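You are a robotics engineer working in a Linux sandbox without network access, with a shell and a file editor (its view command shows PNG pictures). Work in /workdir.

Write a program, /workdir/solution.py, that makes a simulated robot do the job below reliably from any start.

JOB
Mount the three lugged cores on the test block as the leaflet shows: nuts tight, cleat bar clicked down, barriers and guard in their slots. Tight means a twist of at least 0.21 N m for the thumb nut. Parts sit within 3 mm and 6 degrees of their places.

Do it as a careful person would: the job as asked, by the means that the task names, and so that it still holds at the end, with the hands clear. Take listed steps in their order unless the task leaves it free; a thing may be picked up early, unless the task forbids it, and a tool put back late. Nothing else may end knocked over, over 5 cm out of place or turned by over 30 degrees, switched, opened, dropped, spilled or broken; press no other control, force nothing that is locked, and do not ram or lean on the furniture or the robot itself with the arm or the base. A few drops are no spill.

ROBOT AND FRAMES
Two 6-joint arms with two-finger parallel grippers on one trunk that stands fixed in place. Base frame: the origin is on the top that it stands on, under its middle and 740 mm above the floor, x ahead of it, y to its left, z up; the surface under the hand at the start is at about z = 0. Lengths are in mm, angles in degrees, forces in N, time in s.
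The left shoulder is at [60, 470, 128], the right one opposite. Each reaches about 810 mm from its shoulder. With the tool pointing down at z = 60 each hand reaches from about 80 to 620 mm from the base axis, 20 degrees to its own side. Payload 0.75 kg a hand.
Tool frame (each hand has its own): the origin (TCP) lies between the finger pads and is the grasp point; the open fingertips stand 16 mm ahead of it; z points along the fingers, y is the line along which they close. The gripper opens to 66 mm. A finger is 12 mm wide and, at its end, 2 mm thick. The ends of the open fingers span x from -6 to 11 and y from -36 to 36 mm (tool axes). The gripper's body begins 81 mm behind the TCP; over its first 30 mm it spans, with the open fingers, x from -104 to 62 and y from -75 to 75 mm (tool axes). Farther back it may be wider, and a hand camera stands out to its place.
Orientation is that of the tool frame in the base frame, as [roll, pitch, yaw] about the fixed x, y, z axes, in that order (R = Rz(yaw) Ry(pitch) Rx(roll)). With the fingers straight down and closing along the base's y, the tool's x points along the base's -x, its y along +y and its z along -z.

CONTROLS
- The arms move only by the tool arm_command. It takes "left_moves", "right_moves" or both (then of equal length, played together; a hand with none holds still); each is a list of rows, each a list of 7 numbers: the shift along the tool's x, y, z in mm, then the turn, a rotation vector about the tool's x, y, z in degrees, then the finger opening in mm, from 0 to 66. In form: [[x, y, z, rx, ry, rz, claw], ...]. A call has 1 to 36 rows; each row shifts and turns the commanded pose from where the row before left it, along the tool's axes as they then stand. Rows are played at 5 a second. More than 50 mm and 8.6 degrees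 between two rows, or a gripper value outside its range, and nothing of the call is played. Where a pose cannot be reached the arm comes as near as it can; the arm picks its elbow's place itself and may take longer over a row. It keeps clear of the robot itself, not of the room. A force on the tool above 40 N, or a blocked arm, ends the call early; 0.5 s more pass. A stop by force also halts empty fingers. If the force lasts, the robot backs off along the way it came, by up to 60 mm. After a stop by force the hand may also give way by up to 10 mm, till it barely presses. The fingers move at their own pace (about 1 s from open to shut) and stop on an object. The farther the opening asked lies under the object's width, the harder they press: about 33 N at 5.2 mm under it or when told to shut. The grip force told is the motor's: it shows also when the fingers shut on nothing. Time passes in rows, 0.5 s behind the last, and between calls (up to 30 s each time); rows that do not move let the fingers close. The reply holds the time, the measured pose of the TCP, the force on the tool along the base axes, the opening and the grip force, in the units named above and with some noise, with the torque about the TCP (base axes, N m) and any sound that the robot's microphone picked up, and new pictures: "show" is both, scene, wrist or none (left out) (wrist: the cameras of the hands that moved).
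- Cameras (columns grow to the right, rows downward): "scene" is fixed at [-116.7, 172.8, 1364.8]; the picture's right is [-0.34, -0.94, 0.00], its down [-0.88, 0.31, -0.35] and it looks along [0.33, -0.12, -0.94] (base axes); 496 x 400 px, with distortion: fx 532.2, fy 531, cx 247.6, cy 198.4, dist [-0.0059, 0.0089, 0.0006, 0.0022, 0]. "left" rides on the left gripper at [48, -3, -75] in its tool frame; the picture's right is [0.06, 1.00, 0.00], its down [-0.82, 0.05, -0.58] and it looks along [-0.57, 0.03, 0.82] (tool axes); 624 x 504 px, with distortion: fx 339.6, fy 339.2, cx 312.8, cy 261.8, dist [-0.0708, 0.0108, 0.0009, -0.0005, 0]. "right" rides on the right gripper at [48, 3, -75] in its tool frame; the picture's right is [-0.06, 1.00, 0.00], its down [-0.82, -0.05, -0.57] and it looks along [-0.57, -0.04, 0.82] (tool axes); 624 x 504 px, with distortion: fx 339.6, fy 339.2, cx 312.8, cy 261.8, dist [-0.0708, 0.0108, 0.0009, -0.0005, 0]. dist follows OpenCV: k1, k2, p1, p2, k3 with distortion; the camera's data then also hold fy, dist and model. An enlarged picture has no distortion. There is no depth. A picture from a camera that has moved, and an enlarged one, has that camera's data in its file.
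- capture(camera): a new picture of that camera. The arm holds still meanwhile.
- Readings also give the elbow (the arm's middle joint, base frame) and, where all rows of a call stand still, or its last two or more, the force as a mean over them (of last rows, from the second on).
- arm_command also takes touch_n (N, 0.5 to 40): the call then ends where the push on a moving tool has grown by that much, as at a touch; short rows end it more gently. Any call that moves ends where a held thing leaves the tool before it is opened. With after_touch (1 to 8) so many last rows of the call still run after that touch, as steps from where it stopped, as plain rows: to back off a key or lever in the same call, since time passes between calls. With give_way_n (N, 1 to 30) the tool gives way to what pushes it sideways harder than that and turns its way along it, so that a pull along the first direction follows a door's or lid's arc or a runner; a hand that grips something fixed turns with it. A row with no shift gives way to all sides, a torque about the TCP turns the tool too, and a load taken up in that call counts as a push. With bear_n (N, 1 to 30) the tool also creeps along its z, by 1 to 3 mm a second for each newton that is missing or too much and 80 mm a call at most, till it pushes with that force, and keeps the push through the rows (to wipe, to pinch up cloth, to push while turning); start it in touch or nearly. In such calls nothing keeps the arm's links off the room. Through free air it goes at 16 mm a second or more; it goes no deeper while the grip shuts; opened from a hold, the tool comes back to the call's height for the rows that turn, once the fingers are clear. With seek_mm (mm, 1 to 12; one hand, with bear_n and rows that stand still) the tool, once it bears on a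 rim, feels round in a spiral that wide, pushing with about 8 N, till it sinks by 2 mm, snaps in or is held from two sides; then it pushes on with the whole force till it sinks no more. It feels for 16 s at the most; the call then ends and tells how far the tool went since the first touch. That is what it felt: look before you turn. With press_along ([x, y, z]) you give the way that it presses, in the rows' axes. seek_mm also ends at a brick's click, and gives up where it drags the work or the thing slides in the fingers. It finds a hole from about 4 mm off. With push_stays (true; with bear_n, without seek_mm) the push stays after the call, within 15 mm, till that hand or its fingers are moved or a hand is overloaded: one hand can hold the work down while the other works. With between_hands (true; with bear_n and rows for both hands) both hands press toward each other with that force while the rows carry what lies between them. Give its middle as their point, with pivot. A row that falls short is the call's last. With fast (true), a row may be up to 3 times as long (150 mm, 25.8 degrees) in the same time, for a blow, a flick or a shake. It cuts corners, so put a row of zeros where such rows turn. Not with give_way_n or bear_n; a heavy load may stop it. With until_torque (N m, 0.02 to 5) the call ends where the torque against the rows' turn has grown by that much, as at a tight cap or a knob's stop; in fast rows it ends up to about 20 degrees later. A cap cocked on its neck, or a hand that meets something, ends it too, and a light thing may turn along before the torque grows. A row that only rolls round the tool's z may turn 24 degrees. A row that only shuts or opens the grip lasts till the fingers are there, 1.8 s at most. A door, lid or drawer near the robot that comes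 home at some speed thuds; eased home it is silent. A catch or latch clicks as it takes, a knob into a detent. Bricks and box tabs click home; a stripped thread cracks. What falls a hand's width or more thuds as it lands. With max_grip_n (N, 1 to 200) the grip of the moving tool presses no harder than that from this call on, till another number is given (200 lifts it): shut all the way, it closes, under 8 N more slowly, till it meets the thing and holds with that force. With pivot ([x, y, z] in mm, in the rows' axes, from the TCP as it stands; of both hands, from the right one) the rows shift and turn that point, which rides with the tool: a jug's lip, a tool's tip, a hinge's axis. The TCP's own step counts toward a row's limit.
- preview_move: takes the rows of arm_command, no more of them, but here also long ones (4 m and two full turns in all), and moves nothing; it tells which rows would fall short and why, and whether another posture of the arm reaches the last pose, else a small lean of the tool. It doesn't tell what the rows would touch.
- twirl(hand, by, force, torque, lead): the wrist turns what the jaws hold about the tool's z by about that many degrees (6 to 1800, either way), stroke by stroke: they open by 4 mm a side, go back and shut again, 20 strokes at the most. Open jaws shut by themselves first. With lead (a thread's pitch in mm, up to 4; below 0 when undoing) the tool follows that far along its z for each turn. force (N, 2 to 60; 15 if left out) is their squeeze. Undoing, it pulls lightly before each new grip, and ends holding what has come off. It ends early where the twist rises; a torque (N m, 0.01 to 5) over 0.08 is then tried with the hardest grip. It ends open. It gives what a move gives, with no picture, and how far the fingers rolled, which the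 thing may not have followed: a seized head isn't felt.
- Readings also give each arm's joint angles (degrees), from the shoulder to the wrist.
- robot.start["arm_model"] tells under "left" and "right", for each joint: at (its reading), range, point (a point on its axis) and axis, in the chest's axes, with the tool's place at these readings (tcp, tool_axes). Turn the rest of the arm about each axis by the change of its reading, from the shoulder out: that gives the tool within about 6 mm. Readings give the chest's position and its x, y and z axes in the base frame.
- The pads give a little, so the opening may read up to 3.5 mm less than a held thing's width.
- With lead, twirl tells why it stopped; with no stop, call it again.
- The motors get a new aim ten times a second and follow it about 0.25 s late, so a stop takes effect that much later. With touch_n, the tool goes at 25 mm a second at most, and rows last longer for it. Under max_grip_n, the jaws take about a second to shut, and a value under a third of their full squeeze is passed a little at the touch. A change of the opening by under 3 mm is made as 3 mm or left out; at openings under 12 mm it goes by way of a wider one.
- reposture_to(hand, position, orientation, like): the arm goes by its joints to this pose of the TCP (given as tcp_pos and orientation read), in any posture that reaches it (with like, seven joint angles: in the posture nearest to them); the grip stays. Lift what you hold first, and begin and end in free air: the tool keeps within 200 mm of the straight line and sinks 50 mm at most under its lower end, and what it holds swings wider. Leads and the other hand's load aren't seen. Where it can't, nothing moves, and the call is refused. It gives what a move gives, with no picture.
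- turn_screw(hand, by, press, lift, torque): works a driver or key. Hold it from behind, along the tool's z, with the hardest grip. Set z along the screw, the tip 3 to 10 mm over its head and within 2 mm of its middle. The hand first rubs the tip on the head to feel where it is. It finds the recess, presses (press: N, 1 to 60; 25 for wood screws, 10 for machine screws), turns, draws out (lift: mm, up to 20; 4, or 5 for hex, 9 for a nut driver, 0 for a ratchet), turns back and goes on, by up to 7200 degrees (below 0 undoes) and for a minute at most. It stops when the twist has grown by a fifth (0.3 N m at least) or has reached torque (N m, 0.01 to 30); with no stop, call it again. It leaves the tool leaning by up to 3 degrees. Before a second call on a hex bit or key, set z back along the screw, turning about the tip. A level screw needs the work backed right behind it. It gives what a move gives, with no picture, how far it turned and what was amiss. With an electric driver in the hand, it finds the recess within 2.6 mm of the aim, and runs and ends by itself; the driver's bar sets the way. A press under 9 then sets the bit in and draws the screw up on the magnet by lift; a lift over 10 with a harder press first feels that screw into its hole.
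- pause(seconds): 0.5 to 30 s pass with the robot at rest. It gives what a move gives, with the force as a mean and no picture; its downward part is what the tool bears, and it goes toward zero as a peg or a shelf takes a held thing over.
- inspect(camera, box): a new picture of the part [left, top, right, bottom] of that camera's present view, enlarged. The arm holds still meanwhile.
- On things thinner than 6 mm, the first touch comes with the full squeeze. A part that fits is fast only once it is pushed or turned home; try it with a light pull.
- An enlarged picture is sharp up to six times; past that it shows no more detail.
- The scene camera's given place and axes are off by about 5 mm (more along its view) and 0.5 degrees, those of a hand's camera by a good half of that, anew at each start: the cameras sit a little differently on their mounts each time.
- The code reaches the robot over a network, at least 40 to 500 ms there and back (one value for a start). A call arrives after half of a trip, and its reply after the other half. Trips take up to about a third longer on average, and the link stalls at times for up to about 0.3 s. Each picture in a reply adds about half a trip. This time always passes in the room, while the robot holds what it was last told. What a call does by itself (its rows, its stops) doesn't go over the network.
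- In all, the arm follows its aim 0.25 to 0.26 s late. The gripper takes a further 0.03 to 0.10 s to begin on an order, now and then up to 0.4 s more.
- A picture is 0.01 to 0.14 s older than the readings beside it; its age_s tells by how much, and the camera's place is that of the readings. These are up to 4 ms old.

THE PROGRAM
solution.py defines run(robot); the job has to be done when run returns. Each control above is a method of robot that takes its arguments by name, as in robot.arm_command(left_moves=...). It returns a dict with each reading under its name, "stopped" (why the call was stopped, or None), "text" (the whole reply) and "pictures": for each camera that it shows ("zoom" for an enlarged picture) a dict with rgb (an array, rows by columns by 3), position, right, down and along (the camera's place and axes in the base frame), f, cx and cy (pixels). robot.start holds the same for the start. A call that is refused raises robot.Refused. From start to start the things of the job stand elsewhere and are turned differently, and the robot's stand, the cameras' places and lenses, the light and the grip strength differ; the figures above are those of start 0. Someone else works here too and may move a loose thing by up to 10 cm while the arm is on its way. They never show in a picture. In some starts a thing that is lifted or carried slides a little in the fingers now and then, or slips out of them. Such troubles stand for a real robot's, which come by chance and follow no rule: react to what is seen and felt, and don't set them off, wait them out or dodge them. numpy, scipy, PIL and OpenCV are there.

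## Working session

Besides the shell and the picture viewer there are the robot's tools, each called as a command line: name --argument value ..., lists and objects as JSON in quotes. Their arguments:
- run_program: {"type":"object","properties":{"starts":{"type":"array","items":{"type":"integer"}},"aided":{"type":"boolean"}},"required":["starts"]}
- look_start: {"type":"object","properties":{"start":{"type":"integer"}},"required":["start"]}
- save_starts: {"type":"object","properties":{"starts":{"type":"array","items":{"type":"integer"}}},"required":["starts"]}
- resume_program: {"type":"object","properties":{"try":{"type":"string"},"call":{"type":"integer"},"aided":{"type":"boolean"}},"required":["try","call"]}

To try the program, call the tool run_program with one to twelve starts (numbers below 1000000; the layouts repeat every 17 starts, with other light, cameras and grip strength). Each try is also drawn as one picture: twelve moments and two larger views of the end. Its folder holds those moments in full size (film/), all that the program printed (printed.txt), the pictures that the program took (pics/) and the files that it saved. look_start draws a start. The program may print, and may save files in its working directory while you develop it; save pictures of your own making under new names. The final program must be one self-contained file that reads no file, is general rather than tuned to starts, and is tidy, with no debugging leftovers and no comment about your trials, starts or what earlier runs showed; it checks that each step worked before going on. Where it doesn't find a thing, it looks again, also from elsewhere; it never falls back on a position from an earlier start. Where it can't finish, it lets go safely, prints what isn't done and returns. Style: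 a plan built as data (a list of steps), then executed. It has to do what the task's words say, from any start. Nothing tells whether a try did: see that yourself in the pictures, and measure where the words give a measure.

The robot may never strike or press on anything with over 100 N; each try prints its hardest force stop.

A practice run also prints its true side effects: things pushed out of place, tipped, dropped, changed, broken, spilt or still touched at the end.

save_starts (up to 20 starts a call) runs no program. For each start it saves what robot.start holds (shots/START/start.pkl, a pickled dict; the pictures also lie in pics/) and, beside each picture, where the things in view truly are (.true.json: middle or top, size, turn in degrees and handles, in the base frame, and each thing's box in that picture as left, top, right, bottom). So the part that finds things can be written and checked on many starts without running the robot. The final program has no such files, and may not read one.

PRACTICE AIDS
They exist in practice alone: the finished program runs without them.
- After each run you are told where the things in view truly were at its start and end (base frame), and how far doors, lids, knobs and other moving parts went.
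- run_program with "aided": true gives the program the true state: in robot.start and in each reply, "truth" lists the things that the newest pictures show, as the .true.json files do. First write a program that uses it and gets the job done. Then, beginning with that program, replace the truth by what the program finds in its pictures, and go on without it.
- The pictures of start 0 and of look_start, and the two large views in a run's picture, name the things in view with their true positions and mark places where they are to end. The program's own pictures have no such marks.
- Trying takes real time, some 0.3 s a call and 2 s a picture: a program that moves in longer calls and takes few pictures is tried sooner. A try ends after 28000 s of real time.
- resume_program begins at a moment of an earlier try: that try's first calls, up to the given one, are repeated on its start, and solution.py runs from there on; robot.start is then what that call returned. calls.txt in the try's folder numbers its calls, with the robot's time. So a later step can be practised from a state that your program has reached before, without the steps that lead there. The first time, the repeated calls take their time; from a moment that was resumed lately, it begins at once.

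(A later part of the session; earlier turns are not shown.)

```bash
cd /workdir; cat src/e_parts.py src/f_ways.py
```

```text
# ---------------------------------------------------------------------------------------- parts

@dataclass(eq=False)
class Grasp:
    """The tool's pose in a part's frame, the part's width there, and how awkward that hold is."""
    pose: np.ndarray
    width: float
    cost: float


def grasps_at(point, yaw, width, pitches, cost=0.0, rolls=(0,), depth=5.0, ahead=3.0):
    """Holds that pinch a point so deep inside the fingertips, with the tool leaning in various ways."""
    pinch = shift(-ahead, 0, depth - FINGER_TIP)
    return [Grasp(level(*point, yaw) @ DOWN @ turn(0, roll) @ turn(1, pitch) @ pinch, width,
                  cost + abs(pitch) / 25 + abs(roll) / 5)
            for pitch in sorted({sign * pitch for pitch in pitches for sign in (-1, 1)}) for roll in rolls]


@dataclass(eq=False)
class Kind:
    """A sort of part. It looks the same after a turn by its period, and stands at its rest height."""
    name: str
    shape: Shape
    grasps: list
    period: float
    least_score: float
    rest: float = 0.0

    def turns(self, pose):
        return [pose @ turn(2, yaw) for yaw in np.arange(0, 360, self.period)]

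    def nearest_turn(self, pose, like):
        """The same placing of the part, described by the frame that is nearest to another."""
        yaw = yaw_of(inverse(pose) @ like)
        return pose @ turn(2, yaw if self is NUT else yaw - wrap(yaw, self.period))


@dataclass(eq=False)
class Part:
    kind: Kind
    pose: np.ndarray = None
    mounted: bool = False


LEANS = (0, 10, 20, 30, 38)
CORES = {paint: Kind(f"{paint} core", core_shape(paint),
                     grasps_at((0, -2, 9), 90, 18, LEANS, rolls=(0, -15, 15))
                     + grasps_at((0, -2, 9), -90, 18, LEANS, cost=2.5, rolls=(0, -15, 15)), 360, 0.55)
         for paint in PHASES}
NUT = Kind("thumb nut", nut_shape(), grasps_at((0, 0, 12), 0, 29, (0, 8, 14, 20, 27, 34, 38, 41), ahead=1), 15, 0.55)
BAR = Kind("cleat bar", bar_shape(), grasps_at((0, 0, 18.5), 0, 16, LEANS, depth=4)
           + grasps_at((0, 0, 18.5), 90, 44, LEANS, cost=2, depth=4), 180, 0.6)
BARRIER = Kind("barrier", barrier_shape(), grasps_at((0, 0, 50), 90, 4, LEANS), 180, 0.35, SLOT_FLOOR)
GUARD = Kind("guard", guard_shape(), grasps_at((0, 0, 82), 0, 16, LEANS)
             + grasps_at((0, 0, 82), 90, 50, LEANS, cost=2), 180, 0.55)
BLOCK, HOLDER, LEAFLET = block_shape(), holder_shape(), leaflet_shape()

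TABLE_LOW, TABLE_HIGH = (-80, -680), (680, 680)
STAND = np.array([[(-45, -45, 0), (45, 45, 80)], [(-175, -55, 640), (-55, 55, 770)]]
                 + [[(-38 - 0.3 * z, -22, z + 80), (22 - 0.3 * z, 22, z + 140)] for z in range(0, 560, 60)]
                 + [box for y in (-470, 470) for box in ([(-45, y - 105, 0), (165, y + 105, 25)],
                                                         [(-150, y - 55, 0), (130, y + 55, 75)])], float)


# ---------------------------------------------------------------------------------- finding ways

def solids(bodies):
    """Middles, axes and half sizes of all boxes of some bodies, each given as a pose and its boxes."""
    bodies = [(pose, boxes) for pose, boxes in bodies if len(boxes)]
    return (np.vstack([apply(pose, boxes.mean(1)) for pose, boxes in bodies]),
            np.concatenate([np.broadcast_to(pose[:3, :3], (len(boxes), 3, 3)) for pose, boxes in bodies]),
            np.vstack([(boxes[:, 1] - boxes[:, 0]) / 2 for _, boxes in bodies]))


def clearance(first, second, enough=60.0):
    """The least distance between two sets of boxes, or a little less; below zero where they overlap."""
    (middles, axes, halves), (other_middles, other_axes, other_halves) = first, second
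    apart = other_middles - middles[:, None]
    sizes = np.linalg.norm(halves, axis=1)[:, None] + np.linalg.norm(other_halves, axis=1)
    i, j = np.nonzero(np.linalg.norm(apart, axis=2) < sizes + enough)
    cosines = abs(axes[i].transpose(0, 2, 1) @ other_axes[j])
    gaps = np.stack([abs(apart[i, j, None] @ axes[i])[:, 0] - halves[i] - (cosines @ other_halves[j, :, None])[..., 0],
                     abs(apart[i, j, None] @ other_axes[j])[:, 0] - other_halves[j] - (halves[i, None] @ cosines)[:, 0]])
    return (np.linalg.norm(np.maximum(gaps, 0), axis=2) + np.minimum(gaps.max(2), 0)).max(0).min(initial=enough)


def height_over_table(tool, opening):
    """How far the gripper's lowest corner is above the table."""
    tips = [finger_corners(opening, side) for side in (-1, 1)]
    return apply(tool, np.vstack([*tips, *corners_of(gripper_boxes(opening)[:3] + [[-3], [3]])]))[:, 2].min()


def room_at(hand, joints, obstacles):
    """The clearance of the forearm, the gripper and what it holds, the table included."""
    bodies = hand.bodies(joints, hand.width)[2:]
    tool = bodies[-1][0]
    lowest = height_over_table(tool, hand.width)
    if hand.held:
        part, hold = hand.held
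        bodies.append((tool @ hold, part.kind.shape.bulk))
        lowest = min(lowest, apply(tool @ hold, corners_of(part.kind.shape.bulk))[..., 2].min())
    return min(clearance(solids(bodies), obstacles), lowest)


def drawn_in(hand, joints, height, radius):
    """The same posture of the hand, raised to a height and drawn toward the shoulder as needed."""
    pose = hand.pose_at(joints)
    pose[2, 3] = max(pose[2, 3], height)
    outward = turn(2, joints[0])[:3, 0]
    first = max((pose[:3, 3] - hand.shoulder) @ outward - radius, 0)
    for back in np.arange(first, first + 300, 20):
        found = hand.joints_for(shift(*-back * outward) @ pose)
        if found is not None:
            return found
    return joints


def find_way(hand, goal, obstacles):
    """Joint angles along the shortest clear way to a posture, spaced closely where room is tight."""
    levers, start, ways = np.array([9, 9, 7, 4, 4, 2.2]), hand.joints, []
    for height, radius in itertools.product((0, 110, 150, 190, 240, 300), (900, 450, 350, 270)):
        stops = [start, drawn_in(hand, start, height, radius), drawn_in(hand, goal, height, radius), goal]
        legs = [np.linspace(a, b, int(np.max(abs(b - a) * levers) / 9) + 2)[1:] for a, b in itertools.pairwise(stops)
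                if not np.allclose(a, b)]
        ways.append(np.vstack(legs or [goal]))
    ends, best = [room_at(hand, joints, obstacles) for joints in (start, goal)], (-np.inf, None, None)
    for way in sorted(ways, key=len):
        steps = np.arange(len(way))
        need = np.minimum(np.minimum(ends[0] + 1.5 * steps, ends[1] + 1.5 * steps[::-1]) - 1, 28)
        rooms = []
        for joints, wanted in zip(way, need):
            rooms.append(room_at(hand, joints, obstacles))
            if rooms[-1] - wanted <= best[0]:
                break
        else:
            best = (np.min(rooms - need), way, np.array(rooms))
            if best[0] >= 0:
                break
    _, way, rooms = best
    if rooms.min() < min(*ends, 4) - 2:
        raise Trouble(f"the {hand.side} arm has no clear way")
    speeds = np.minimum(np.clip(rooms / 14, 1, 4), 1 + np.minimum(np.arange(len(way)), np.arange(len(way))[::-1]) / 3)
    times = np.cumsum(1 / speeds)
    ticks = np.linspace(0, times[-1], int(times[-1]) + 1)[1:]
    return np.array([np.interp(ticks, times, angles) for angles in way.T]).T


@dataclass
class Reach:
    """A hand at a part's place: the part's pose, the tool's, and the opening that has room there."""
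    cost: float
    place: np.ndarray = None
    tool: np.ndarray = None
    opening: float = OPEN


def rate_reach(hand, grasp, place, obstacles, lift):
    """How well a hand can come straight down to hold a part at a place, and go up again."""
    tool = place @ grasp.pose
    postures = [hand.joints_for(shift(z=height) @ tool) for height in (0, lift)]
    if any(joints is None for joints in postures) or height_over_table(tool, grasp.width) < 1:
        return Reach(np.inf)
    leeways = [min(hand.leeway(joints), (170 - abs(joints[5])) / 3) for joints in postures]
    options = []
    for spare, cost in ((22, 0), (14, 0.15), (8, 0.5)):
        opening = min(grasp.width + spare, OPEN)
        room = min(clearance(solids(hand.bodies(joints, opening)[2:]), obstacles) for joints in postures)
        if room > 0 and height_over_table(tool, opening) > 0.5:
            options.append(Reach(cost + 2 * ramp(room, 14, 0) ** 2 + 2 * ramp(min(leeways), 7, 0) ** 2
                                 + 0.3 * ramp(postures[0][2], 70, 20) + abs(postures[0][5]) / 900, place, tool, opening))
        if room > 14 and options:
            break
    return min(options, key=lambda reach: reach.cost, default=Reach(np.inf))


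def best_reach(hand, kind, grasp, place, obstacles, lift):
    return min((rate_reach(hand, grasp, turned, obstacles, lift) for turned in kind.turns(place)),
               key=lambda reach: reach.cost)
```

```bash
cd /workdir; cat dev/core.py dev/draw.py dev/rec.py dev/t8.py dev/t11.py; cat solution.py; cat dev/ba4.py; cat shots/0/pics/*scene*.true.json 2>/dev/null | head -c 3500; ls shots/0 shots/0/pics
```

```text
import glob,pickle,json,time,sys
for _f in sorted(glob.glob('/workdir/src/*.py')): exec(compile(open(_f).read(),_f,'exec'))
np.set_printoptions(precision=2,suppress=True,linewidth=170)
exec(open('/workdir/dev/draw.py').read())
def draw(pic,items,s=1,others=(),crop=None,gain=1):
    im=np.clip(pic.image[:,:,::-1]*gain,0,255); im[pic.hidden>0]+=(40,0,0)
    im=cv2.resize(np.clip(im,0,255).astype(np.uint8),None,fx=s,fy=s,interpolation=cv2.INTER_CUBIC if s>=1 else cv2.INTER_AREA)
    for shape,pose in items:
        rows,P,uv,n=edges_in_view(shape,pose,pic,others)
        if not len(rows): continue
        off,q=nearest_steps(pic,uv,n,shape.table[rows,9:12],3)
        for u,o,k in zip(uv,off,q): cv2.circle(im,tuple(np.round(((u+.5)*s-.5)*16).astype(int)),18,(0,255,0) if k>0 and abs(o)<1.1*max(1,pic.focal[0]/600) else (255,0,255),-1,cv2.LINE_AA,4)
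    return im
def sheet(ims,n,size,name='a'):
    ims=[cv2.resize(i,size,interpolation=cv2.INTER_AREA) for i in ims]
    while len(ims)%n: ims.append(ims[0]*0)
    cv2.imwrite(f'/workdir/v/{name}.png',np.vstack([np.hstack(ims[i:i+n]) for i in range(0,len(ims),n)]))
import pickle
class Rec:
    def __init__(s,robot): s._r=robot; s.start=robot.start; s.Refused=robot.Refused; s.calls=[]; s.note=None
    def __getattr__(s,k):
        if k.startswith('__'): raise AttributeError(k)
        def f(**kw):
            r=getattr(s._r,k)(**kw); s.calls.append((k,kw,{a:b for a,b in r.items() if a not in('pictures',)},s.note)); return r
        return f
from core import *
class R: pass
BP=pickle.load(open('blocks.pkl','rb'))
SH={'block':block_shape(),'leaflet':leaflet_shape(),'guard':guard_shape(),'barrier':barrier_shape(),'bar':bar_shape(),'nut':nut_shape(),**{c:core_shape(c) for c in PHASES}}
NAME={'leaflet':'leaflet','guard':'terminal guard','barrier':'phase barrier','bar':'cleat bar','nut':'thumb nut',**{c:'lugged core' for c in PHASES}}
def data():
    for f in sorted(glob.glob('../runs/01[0-4]_start*/log.pkl')):
        k=int(f.split('start')[1].split('/')[0]); L=pickle.load(open(f,'rb')); yield k,L['start'],L['scene'],L['joints'],L['truth']
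if __name__=='__main__':
  for k,S,sc,J,truth in data():
    r=R(); r.start=S; H=[Hand(r,s) for s in ('left','right')]; p=Picture(sc); p.hide(corners_of(STAND))
    for h,j in zip(H,J):
        for T,B in h.bodies(j,66): p.hide(apply(T,corners_of(B)))
    p.table=p.table_colour(); line=f'{k}: '; t0=time.time()
    for name,sh in SH.items():
        n={'nut':3,'barrier':2}.get(name,1); per={'nut':1,'bar':180,'guard':180,'barrier':180}.get(name,360)
        lo,hi,step,dy={'leaflet':((-400,-500),(850,500),8,4),'block':((100,-350),(500,350),6,4)}.get(name,((-80,-680),(680,680),4,6))
        F=find_shape(sh,p,lo,hi,step,np.arange(0,per,dy),12*(name=='barrier'),n+1)
        line+=f' {name}'
        for i,(s,T) in enumerate(F):
            if name=='block': e=(*(T[:2,3]-np.array(BP[k])[:2,3] if np.ndim(BP[k])==2 else T[:2,3]-BP[k][:2]),yaw_of(T))
            else:
                c=[t for t in truth if t['name']==NAME[name]]
                if not c: e=(*T[:2,3],yaw_of(T))
                else: t=min(c,key=lambda t:np.linalg.norm(T[:2,3]-t['centre'][:2])); e=(*(T[:2,3]-t['centre'][:2]),wrap(yaw_of(T)-t['yaw'],per))
            line+=' %.2f(%d,%d,%d)'%(s,*np.round(e)) if i<n else ' [%.2f]'%s
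        if name=='block': Bk=F[0][1]
        if name=='guard': p.hide(apply(Bk,corners_of([[(-128,-93,0),(128,93,30)]])))
        if name=='leaflet': p.hide(apply(F[0][1],corners_of(sh.boxes)))
    print(line,'%.1fs'%(time.time()-t0))
from core import *
class R: pass
E=[]
for k in range(17):
    r=R(); r.start=pickle.load(open(f'../shots/{k}/start.pkl','rb'))
    for s in ('left','right'):
        h=Hand(r,s); p=Picture(r.start['pictures'][s]); p.pose=h.eye
        f=fit_shape(fingers_shape(h.width),[p],np.eye(4),sureness(2.5,.25),(28,20,12,6,3,2)); E.append((f.share,*to_twist(f.pose)))
E=np.array(E); print(E[:,0]); print(E[[4,5,8,9]])
import sys; sys.path.insert(0,'/workdir/dev')
from core import *
from rec import Rec
def jmove(h,pose):
    q=h.joints_for(pose); n=int(abs(q-h.joints).max()/4)+1; return h.follow(list(np.linspace(h.joints,q,n+1)[1:]))
def run(robot):
    H=[Hand(robot,s) for s in ('left','right')]; out={'start':robot.start,'pole':[]}
    for h in H:
        p=h.tool[:3,3]; d=p[:2]-h.shoulder[:2]; q=h.shoulder[:2]+unit(d)*min(260,np.linalg.norm(d))
        h.glide(shift(*q,260)@DOWN,30); jmove(h,shift(290,490*h.sign,260)@DOWN)
    r=robot.capture(camera='scene'); out['scene']=r['pictures']['scene']; out['truth']=r.get('truth'); out['joints']=[h.joints for h in H]
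    out['wrist']=[robot.capture(camera=h.side)['pictures'][h.side] for h in H]
    for h in H:
      A=h.pose_at(h.readings+h.slack)
      for q1,q2 in ((-90,160),(-70,150),(-50,130),(-20,130),(0,140),(10,100),(40,70),(-20,30),(-50,60),(-90,40)):
        for sg in (1,-1):
            q=np.array([0,q1,q2,0,70,0.]); Q=list(np.linspace(h.joints,q,4)[1:])+[q+[-h.sign*sg*w,0,0,0,0,0] for w in np.r_[25,50,np.arange(66,175,3.6)][:33]]
            path=[h.pose_at(j) for j in Q]
            r=robot.preview_move(**{h.side+'_moves':[[*map(float,between(a,b)),40] for a,b in itertools.pairwise([A]+path)]})
            out['pole'].append((h.side,q1,q2,sg,Q,r['text']))
    pickle.dump(out,open('log.pkl','wb'))
from core import *
from t2 import rpose
def fing(g,w):
    globals().update(g); s=Shape()
    for k in (-1,1):
        y=w/2+y0
        A=np.array([xa,k*y,16]); B=np.array([xb,k*(y+yb),16]); A2=np.array([xa,k*(y+th),16])
        s.line(A,B,8,k*-Y,DARK,(-Z,-Z))
        s.line(B,B+[rx,k*ry,-55],24,k*-Y,DARK,(X,X))
        s.line(A2,A2+np.array([fx,k*fy,-30]),16,X,DARK,(-k*Y-Z,-k*Y-Z))
        s.line(A,A2,2,X,DARK,(-Z,-Z))
    return s
F=pickle.load(open('fing.pkl','rb'))[1]
groups=[[(Picture(f['pic']),f['T'],f['w']) for f in F[:7]]]
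for k in range(17):
    S=pickle.load(open(f'../shots/{k}/start.pkl','rb'))
    for s in ('left','right'): groups.append([(Picture(S['pictures'][s]),rpose(S,s),S[s+'_grip_width'])])
for G in groups:
    for p,T,w in G: p.pose=inverse(T)@p.pose
g=dict(xa=7.5,xb=-4.5,y0=0,yb=0,th=2,rx=-15,ry=2,fx=8,fy=14)
def coarse(p,sh):
    rows,P,uv,n=edges_in_view(sh,np.eye(4),p); im=cv2.GaussianBlur(np.log(p.image.mean(2)+20),(0,0),2); gx,gy=cv2.Sobel(im,-1,1,0),cv2.Sobel(im,-1,0,1)
    a=np.arange(-7,7.1,.7); D=np.array(list(itertools.product(a,a,a))); u=np.round(p.pixels(P+D[:,None])).astype(int); u0=u[...,0].clip(0,623); u1=u[...,1].clip(0,503)
    return shift(*D[np.clip(gx[u1,u0]*n[:,0]+gy[u1,u0]*n[:,1],-.6,.6).sum(1).argmax()])
free=list(g); nf=len(free)
import sys
try: g=pickle.load(open('fing_g.pkl','rb'))
except: pass
D6=[coarse(G[0][0],fing(g,G[0][2])) for G in groups]
for reach in (20,14,10,8,6,5,4,3,2,2):
    obs=[]
    for i,G in enumerate(groups):
        for p,T,w in G:
            sh=fing(g,w); ds=[fing({**g,k:g[k]+.01},w) for k in free]; rows,P,uv,n=edges_in_view(sh,D6[i],p)
            off,q=nearest_steps(p,uv,n,sh.table[rows,9:12],reach); obs.append((i,p,P,uv+off[:,None]*n,n,np.minimum(q/.2,1),np.stack([(d.table[rows,:3]-P)/.01 for d in ds],-1)))
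    dg=np.zeros(nf)
    for k in np.geomspace(reach*1.5,max(reach/2,1.),4):
        N=nf+6*len(groups); H=np.zeros((N,N)); b=np.zeros(N); res=[]
        for i,p,P,tg,n,w0,D in obs:
            uv,J=edge_jacobian(p,inverse(p.pose)@D6[i],P+D@dg,n); r=np.sum((tg-uv)*n,1); w=w0*np.maximum(1-(r/k)**2,0)**2*2
            J=np.c_[np.einsum('ni,nik->nk',J[:,:3],D),J]; ii=np.r_[np.arange(nf),nf+6*i+np.arange(6)]
            H[np.ix_(ii,ii)]+=J.T@(J*w[:,None]); b[ii]+=J.T@(w*r); res+=list(r[w>0])
        for i in range(len(groups)):
            j=nf+6*i+np.arange(6); I=sureness(2.5,.3); H[np.ix_(j,j)]+=I; b[j]-=I@to_twist(D6[i])
        H[np.arange(nf),np.arange(nf)]+=.3; x=np.linalg.solve(H,b); dg+=x[:nf]
        for i in range(len(groups)): D6[i]=D6[i]@to_pose(x[nf+6*i:][:6])
    for k,d in zip(free,dg): g[k]+=d
sd=np.sqrt(np.diag(np.linalg.inv(H))); print('rms %.2f'%np.std(res),len(res),' '.join(f'{k}={g[k]:.2f}({s:.2f})' for k,s in zip(free,sd))); pickle.dump(g,open('fing_g.pkl','wb'))
E=np.array([to_twist(d) for d in D6]); print(E.mean(0),E.std(0)); print(E[[0,5,6,9,10]])
print([to_twist(G[0][0].pose) for G in groups[:5]])
sheet([draw(p,[(fing(g,w),D6[i])],gain=1.5) for i,j in ((0,0),(0,3),(0,6),(1,0),(2,0),(8,0)) for p,T,w in [groups[i][j]]],3,(624,504))
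{"time_s": 0.0, "things": [{"name": "lugged core", "centre": [351.0, 230.0, 9.0], "size": [22.0, 150.0, 18.0], "yaw": -73.0, "tilt": 0, "foot_top_z": [0.0, 18.0], "box": [159, 217, 184, 250]}, {"name": "lugged core", "centre": [132.0, 240.0, 9.0], "size": [22.0, 150.0, 18.0], "yaw": -168.0, "tilt": 0, "foot_top_z": [0.0, 18.0], "box": [159, 286, 214, 324]}, {"name": "lugged core", "centre": [364.0, 359.0, 9.0], "size": [22.0, 150.0, 18.0], "yaw": -110.0, "tilt": 0, "foot_top_z": [0.0, 18.0], "box": [112, 211, 125, 265]}, {"name": "phase barrier", "centre": [362.0, -231.0, 42.0], "size": [4.0, 70.0, 60.0], "yaw": -66.0, "tilt": 0, "foot_top_z": [12.0, 72.0], "box": [315, 156, 337, 176]}, {"name": "phase barrier", "centre": [387.0, -285.0, 42.0], "size": [4.0, 70.0, 60.0], "yaw": -66.0, "tilt": 0, "foot_top_z": [12.0, 72.0], "box": [336, 148, 352, 162]}, {"name": "terminal guard", "centre": [326.0, 19.0, 47.0], "size": [229.0, 70.0, 94.0], "yaw": -170.0, "tilt": 0, "foot_top_z": [0.0, 94.0], "box": [212, 167, 277, 252]}, {"name": "thumb nut", "centre": [470.0, -98.0, 9.0], "size": [29.0, 29.0, 18.0], "yaw": -129.0, "tilt": 0, "foot_top_z": [0.0, 18.0], "box": [260, 144, 271, 156]}, {"name": "thumb nut", "centre": [316.0, -426.0, 9.0], "size": [29.0, 29.0, 18.0], "yaw": -156.0, "tilt": 0, "foot_top_z": [0.0, 18.0], "box": [389, 156, 400, 166]}, {"name": "thumb nut", "centre": [130.0, -335.0, 9.0], "size": [29.0, 29.0, 18.0], "yaw": -39.0, "tilt": 0, "foot_top_z": [0.0, 18.0], "box": [388, 226, 400, 238]}, {"name": "cleat bar", "centre": [480.0, -241.0, 12.0], "size": [210.0, 22.0, 24.0], "yaw": 83.0, "tilt": 0, "foot_top_z": [0.0, 24.0], "box": [275, 127, 313, 144]}, {"name": "slotted plywood holder", "centre": [374.0, -258.0, 13.0], "size": [120.0, 90.0, 26.0], "yaw": -66.0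, "tilt": 0, "foot_top_z": [0.0, 26.0], "box": [308, 154, 358, 188]}, {"name": "leaflet", "centre": [674.0, 36.0, 133.0], "size": [420.0, 193.0, 265.0], "yaw": -90.0, "tilt": 0, "foot_top_z": [0.0, 265.0], "box": [100, 10, 276, 156]}]}shots/0:
pics
start.pkl

shots/0/pics:
000_left.json
000_left.png
000_left.true.json
000_right.json
000_right.png
000_right.true.json
000_scene.json
000_scene.png
000_scene.true.json
```

View /workdir/start0/pics/000_scene.png

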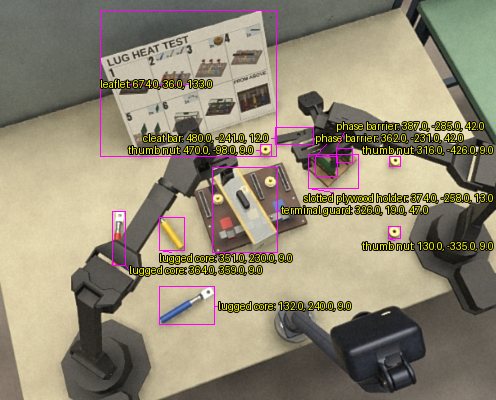

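```bash
cd /workdir; ls -la v | head -50; cat dev/cal2.py dev/an2.py | head -c 5000; ls runs
```

```text
total 4860
drwxr-xr-x 2 agent agent    4096 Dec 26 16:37 .
drwxr-xr-x 9 agent agent    4096 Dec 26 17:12 ..
-rw-r--r-- 1 agent agent 1854497 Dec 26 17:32 a.png
-rw-r--r-- 1 agent agent 3112737 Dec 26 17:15 b.png
from an2 import *
B,out=pickle.load(open('cal2.pkl','rb')); O=[o for o in out if o['a']>.8*o['b']]
A=[joints(o) for o in O]; X0={o['side']:inv(o['T'])@o['cam'] for o in O}; d=np.array([1,1,1,.01745,.01745,.01745])
def un(x): return flat(x[0],x[1],0,x[2]),{s:(x[3+12*i:9+12*i],X0[s]@se3(d*x[9+12*i:15+12*i])) for i,s in enumerate(SH)}
def res(x,raw=False):
    Bb,c=un(x); r=np.array([vec(inv(fk(a+c[o['side']][0],o['side']))@Bb@inv(o['Tb'])@inv(c[o['side']][1])) for o,a in zip(O,A)])
    return r if raw else np.r_[(r/[.3,.3,.3,.1,.1,.1]).ravel(),x[3:]/np.tile([3,3,3,3,3,3,3,3,3,.3,.3,.3],2)]
x=least_squares(res,np.r_[329,50,-90,np.zeros(24)],loss='soft_l1').x; print(res(x,True).std(0),x[:3],x[3:].reshape(4,6),sep='\n')
Bb,c=un(x); C,F=pickle.load(open('parts.pkl','rb'))
for f in F: f['cam']=fk(joints(f)+c[f['side']][0],f['side'])@c[f['side']][1]
pickle.dump(F,open('parts2.pkl','wb')); print({s:vec(c[s][1]) for s in c})
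from kin import *; from edge import logse
from scipy.optimize import least_squares
def joints(o):
    s=o['side']; a=canon(o['q'],s)
    T,P,A=chain(a,s); J=np.c_[np.cross(A,T[:3,3]-P)*np.pi/180,A].T
    e=np.r_[o['T'][:3,3]-T[:3,3],Rot.from_matrix(o['T'][:3,:3]@T[:3,:3].T).as_rotvec(degrees=True)]
    w=np.r_[[1/.12]*3,[1/.05]*3]
    return a+np.linalg.lstsq(np.r_[J*w[:,None],np.eye(6)/.04],np.r_[e*w,np.zeros(6)],rcond=None)[0]
def grav(a,s):
    T,P,A=chain(a,s); ms=[(.8,(P[1]+P[2])/2,1),(.65,(P[2]+P[3])/2,2),(.9,P[3]+T[:3,2]*80,4),(.1,T[:3,3]+T[:3,:3]@[48,0,-85],5)]
    return np.array([sum(np.cross(c-P[j],[0,0,-9.8*m])@A[j] for m,c,k in ms if k>=j) for j in range(6)])/1000
if __name__=='__main__':
  for st in (2,4,19):
    B,out=pickle.load(open(f'cal{st}.pkl','rb'))
    for s in ('left','right'):
        O=[o for o in out if o['side']==s and o['a']>.8*o['b']]
        A=[joints(o) for o in O]; Gq=[grav(a,s) for a in A]; Xs=np.array([vec(inv(o['T'])@o['cam']) for o in O]); X0=inv(O[0]['T'])@O[0]['cam']
        E=np.array([vec(inv(o['T'])@B@inv(o['Tb'])@inv(X0)) for o in O]); print(st,s,'raw',E.mean(0),E.std(0))
        for name,ng in (('off',0),('grav',1)):
            def res(x,raw=False):
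                Bb=B@se3(x[:6]*[1,1,1,.017,.017,.017]); Xc=X0@se3(x[6:12]*[1,1,1,.017,.017,.017]); r=[]
                for o,a,g in zip(O,A,Gq):
                    T=fk(a+x[12:18]+ng*x[18:24]*g,s); v=vec(inv(T)@Bb@inv(o['Tb'])@inv(Xc)); r.append(v)
                r=np.array(r)
                return r if raw else np.r_[(r/[.3,.3,.3,.1,.1,.1]).ravel(),x/np.r_[10,10,5,.01,.01,2,3,3,3,.5,.5,.5,[3]*6,[2]*6]]
            x=least_squares(res,np.zeros(24),loss='soft_l1').x; print('  ',name,res(x,True).std(0),'B',x[:6],'X',x[6:12],'\n     off',x[12:18],'g',x[18:24])
002_start3
003_start1
004_start1
005_start1
006_start19
006_start2
006_start4
007_start19
008_start19
009_start2
010_start0
010_start10
010_start3
010_start9
011_start5
011_start6
012_start7
013_start8
```

```bash
cd /workdir; python3 - <<'E'
import json,pickle,numpy as np
for k in range(17):
    t=json.load(open(f'shots/{k}/pics/000_scene.true.json'))['things']; S=pickle.load(open(f'shots/{k}/start.pkl','rb'))
    print(k,sorted({x['foot_top_z'][0] for x in t}),[ (x['centre'][:2],x['yaw']) for x in t if x['name']=='leaflet'],S['left_tcp_pos'],S['right_tcp_pos'],S['chest position'],{x['name'] for x in t}-{'lugged core','phase barrier','terminal guard','thumb nut','cleat bar','slotted plywood holder','leaflet'})
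E
```

```text
0 [0.0, 12.0] [([674.0, 36.0], -90.0)] [337.3, 103.3, 231.7] [310.7, -168.3, 233.8] [-0.1, 0.0, 128.1] set()
1 [0.0, 12.0] [([620.0, 109.0], -89.0)] [360.3, 212.6, 233.3] [282.1, -55.0, 259.1] [-0.2, 0.0, 128.2] set()
2 [0.0, 12.0] [([670.0, 36.0], -89.0)] [334.9, 110.6, 232.4] [264.9, -115.2, 289.3] [0.0, 0.2, 128.1] set()
3 [0.0, 12.0] [] [315.3, 159.8, 233.2] [272.3, -93.6, 285.8] [0.1, -0.1, 128.0] set()
4 [0.0, 12.0] [([639.0, 108.0], -89.0)] [343.8, 79.6, 232.1] [350.1, -227.3, 234.3] [0.1, -0.1, 128.0] set()
5 [0.0, 12.0] [([634.0, 180.0], -90.0)] [297.4, 294.8, 282.0] [287.1, -10.1, 231.7] [0.0, -0.1, 128.0] set()
6 [0.0, 12.0] [([662.0, -147.0], -96.0)] [287.6, 3.1, 230.9] [320.3, -407.2, 277.9] [0.0, 0.1, 128.1] set()
7 [0.0, 12.0] [([650.0, 77.0], -89.0)] [305.3, 177.8, 284.7] [339.1, -93.2, 231.4] [0.0, -0.2, 127.9] set()
8 [0.0, 12.0] [([665.0, -6.0], -89.0)] [320.7, 148.6, 232.8] [346.0, -63.3, 231.6] [-0.1, -0.1, 127.9] set()
9 [0.0, 12.0] [([650.0, 20.0], -90.0)] [346.5, 67.8, 231.9] [315.6, -157.5, 233.3] [-0.1, 0.1, 128.0] set()
10 [0.0, 12.0] [([518.0, -183.0], -83.0)] [338.2, 99.4, 232.3] [345.6, -234.2, 234.1] [-0.0, -0.1, 127.9] set()
11 [0.0, 12.0] [([643.0, 87.0], -88.0)] [326.9, 133.9, 233.0] [309.8, -169.9, 233.5] [-0.1, -0.1, 128.0] set()
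12 [0.0, 12.0] [([671.0, 152.0], -86.0)] [342.0, 83.6, 232.0] [279.6, -217.7, 315.2] [0.1, -0.0, 128.1] set()
13 [0.0, 12.0] [([675.0, 12.0], -88.0)] [308.9, 171.7, 233.4] [341.2, -87.1, 232.1] [0.1, -0.0, 127.9] set()
14 [0.0, 12.0] [([657.0, 195.0], -90.0)] [288.7, 205.6, 277.9] [338.6, -94.2, 231.7] [-0.1, 0.0, 128.0] set()
15 [0.0, 12.0] [([677.0, -11.0], -87.0)] [341.1, 90.7, 231.9] [289.5, -203.9, 291.6] [0.0, -0.0, 128.0] set()
16 [0.0, 12.0] [([653.0, -97.0], -90.0)] [277.1, 81.6, 281.4] [365.8, -293.8, 234.6] [-0.1, 0.1, 128.0] set()
```

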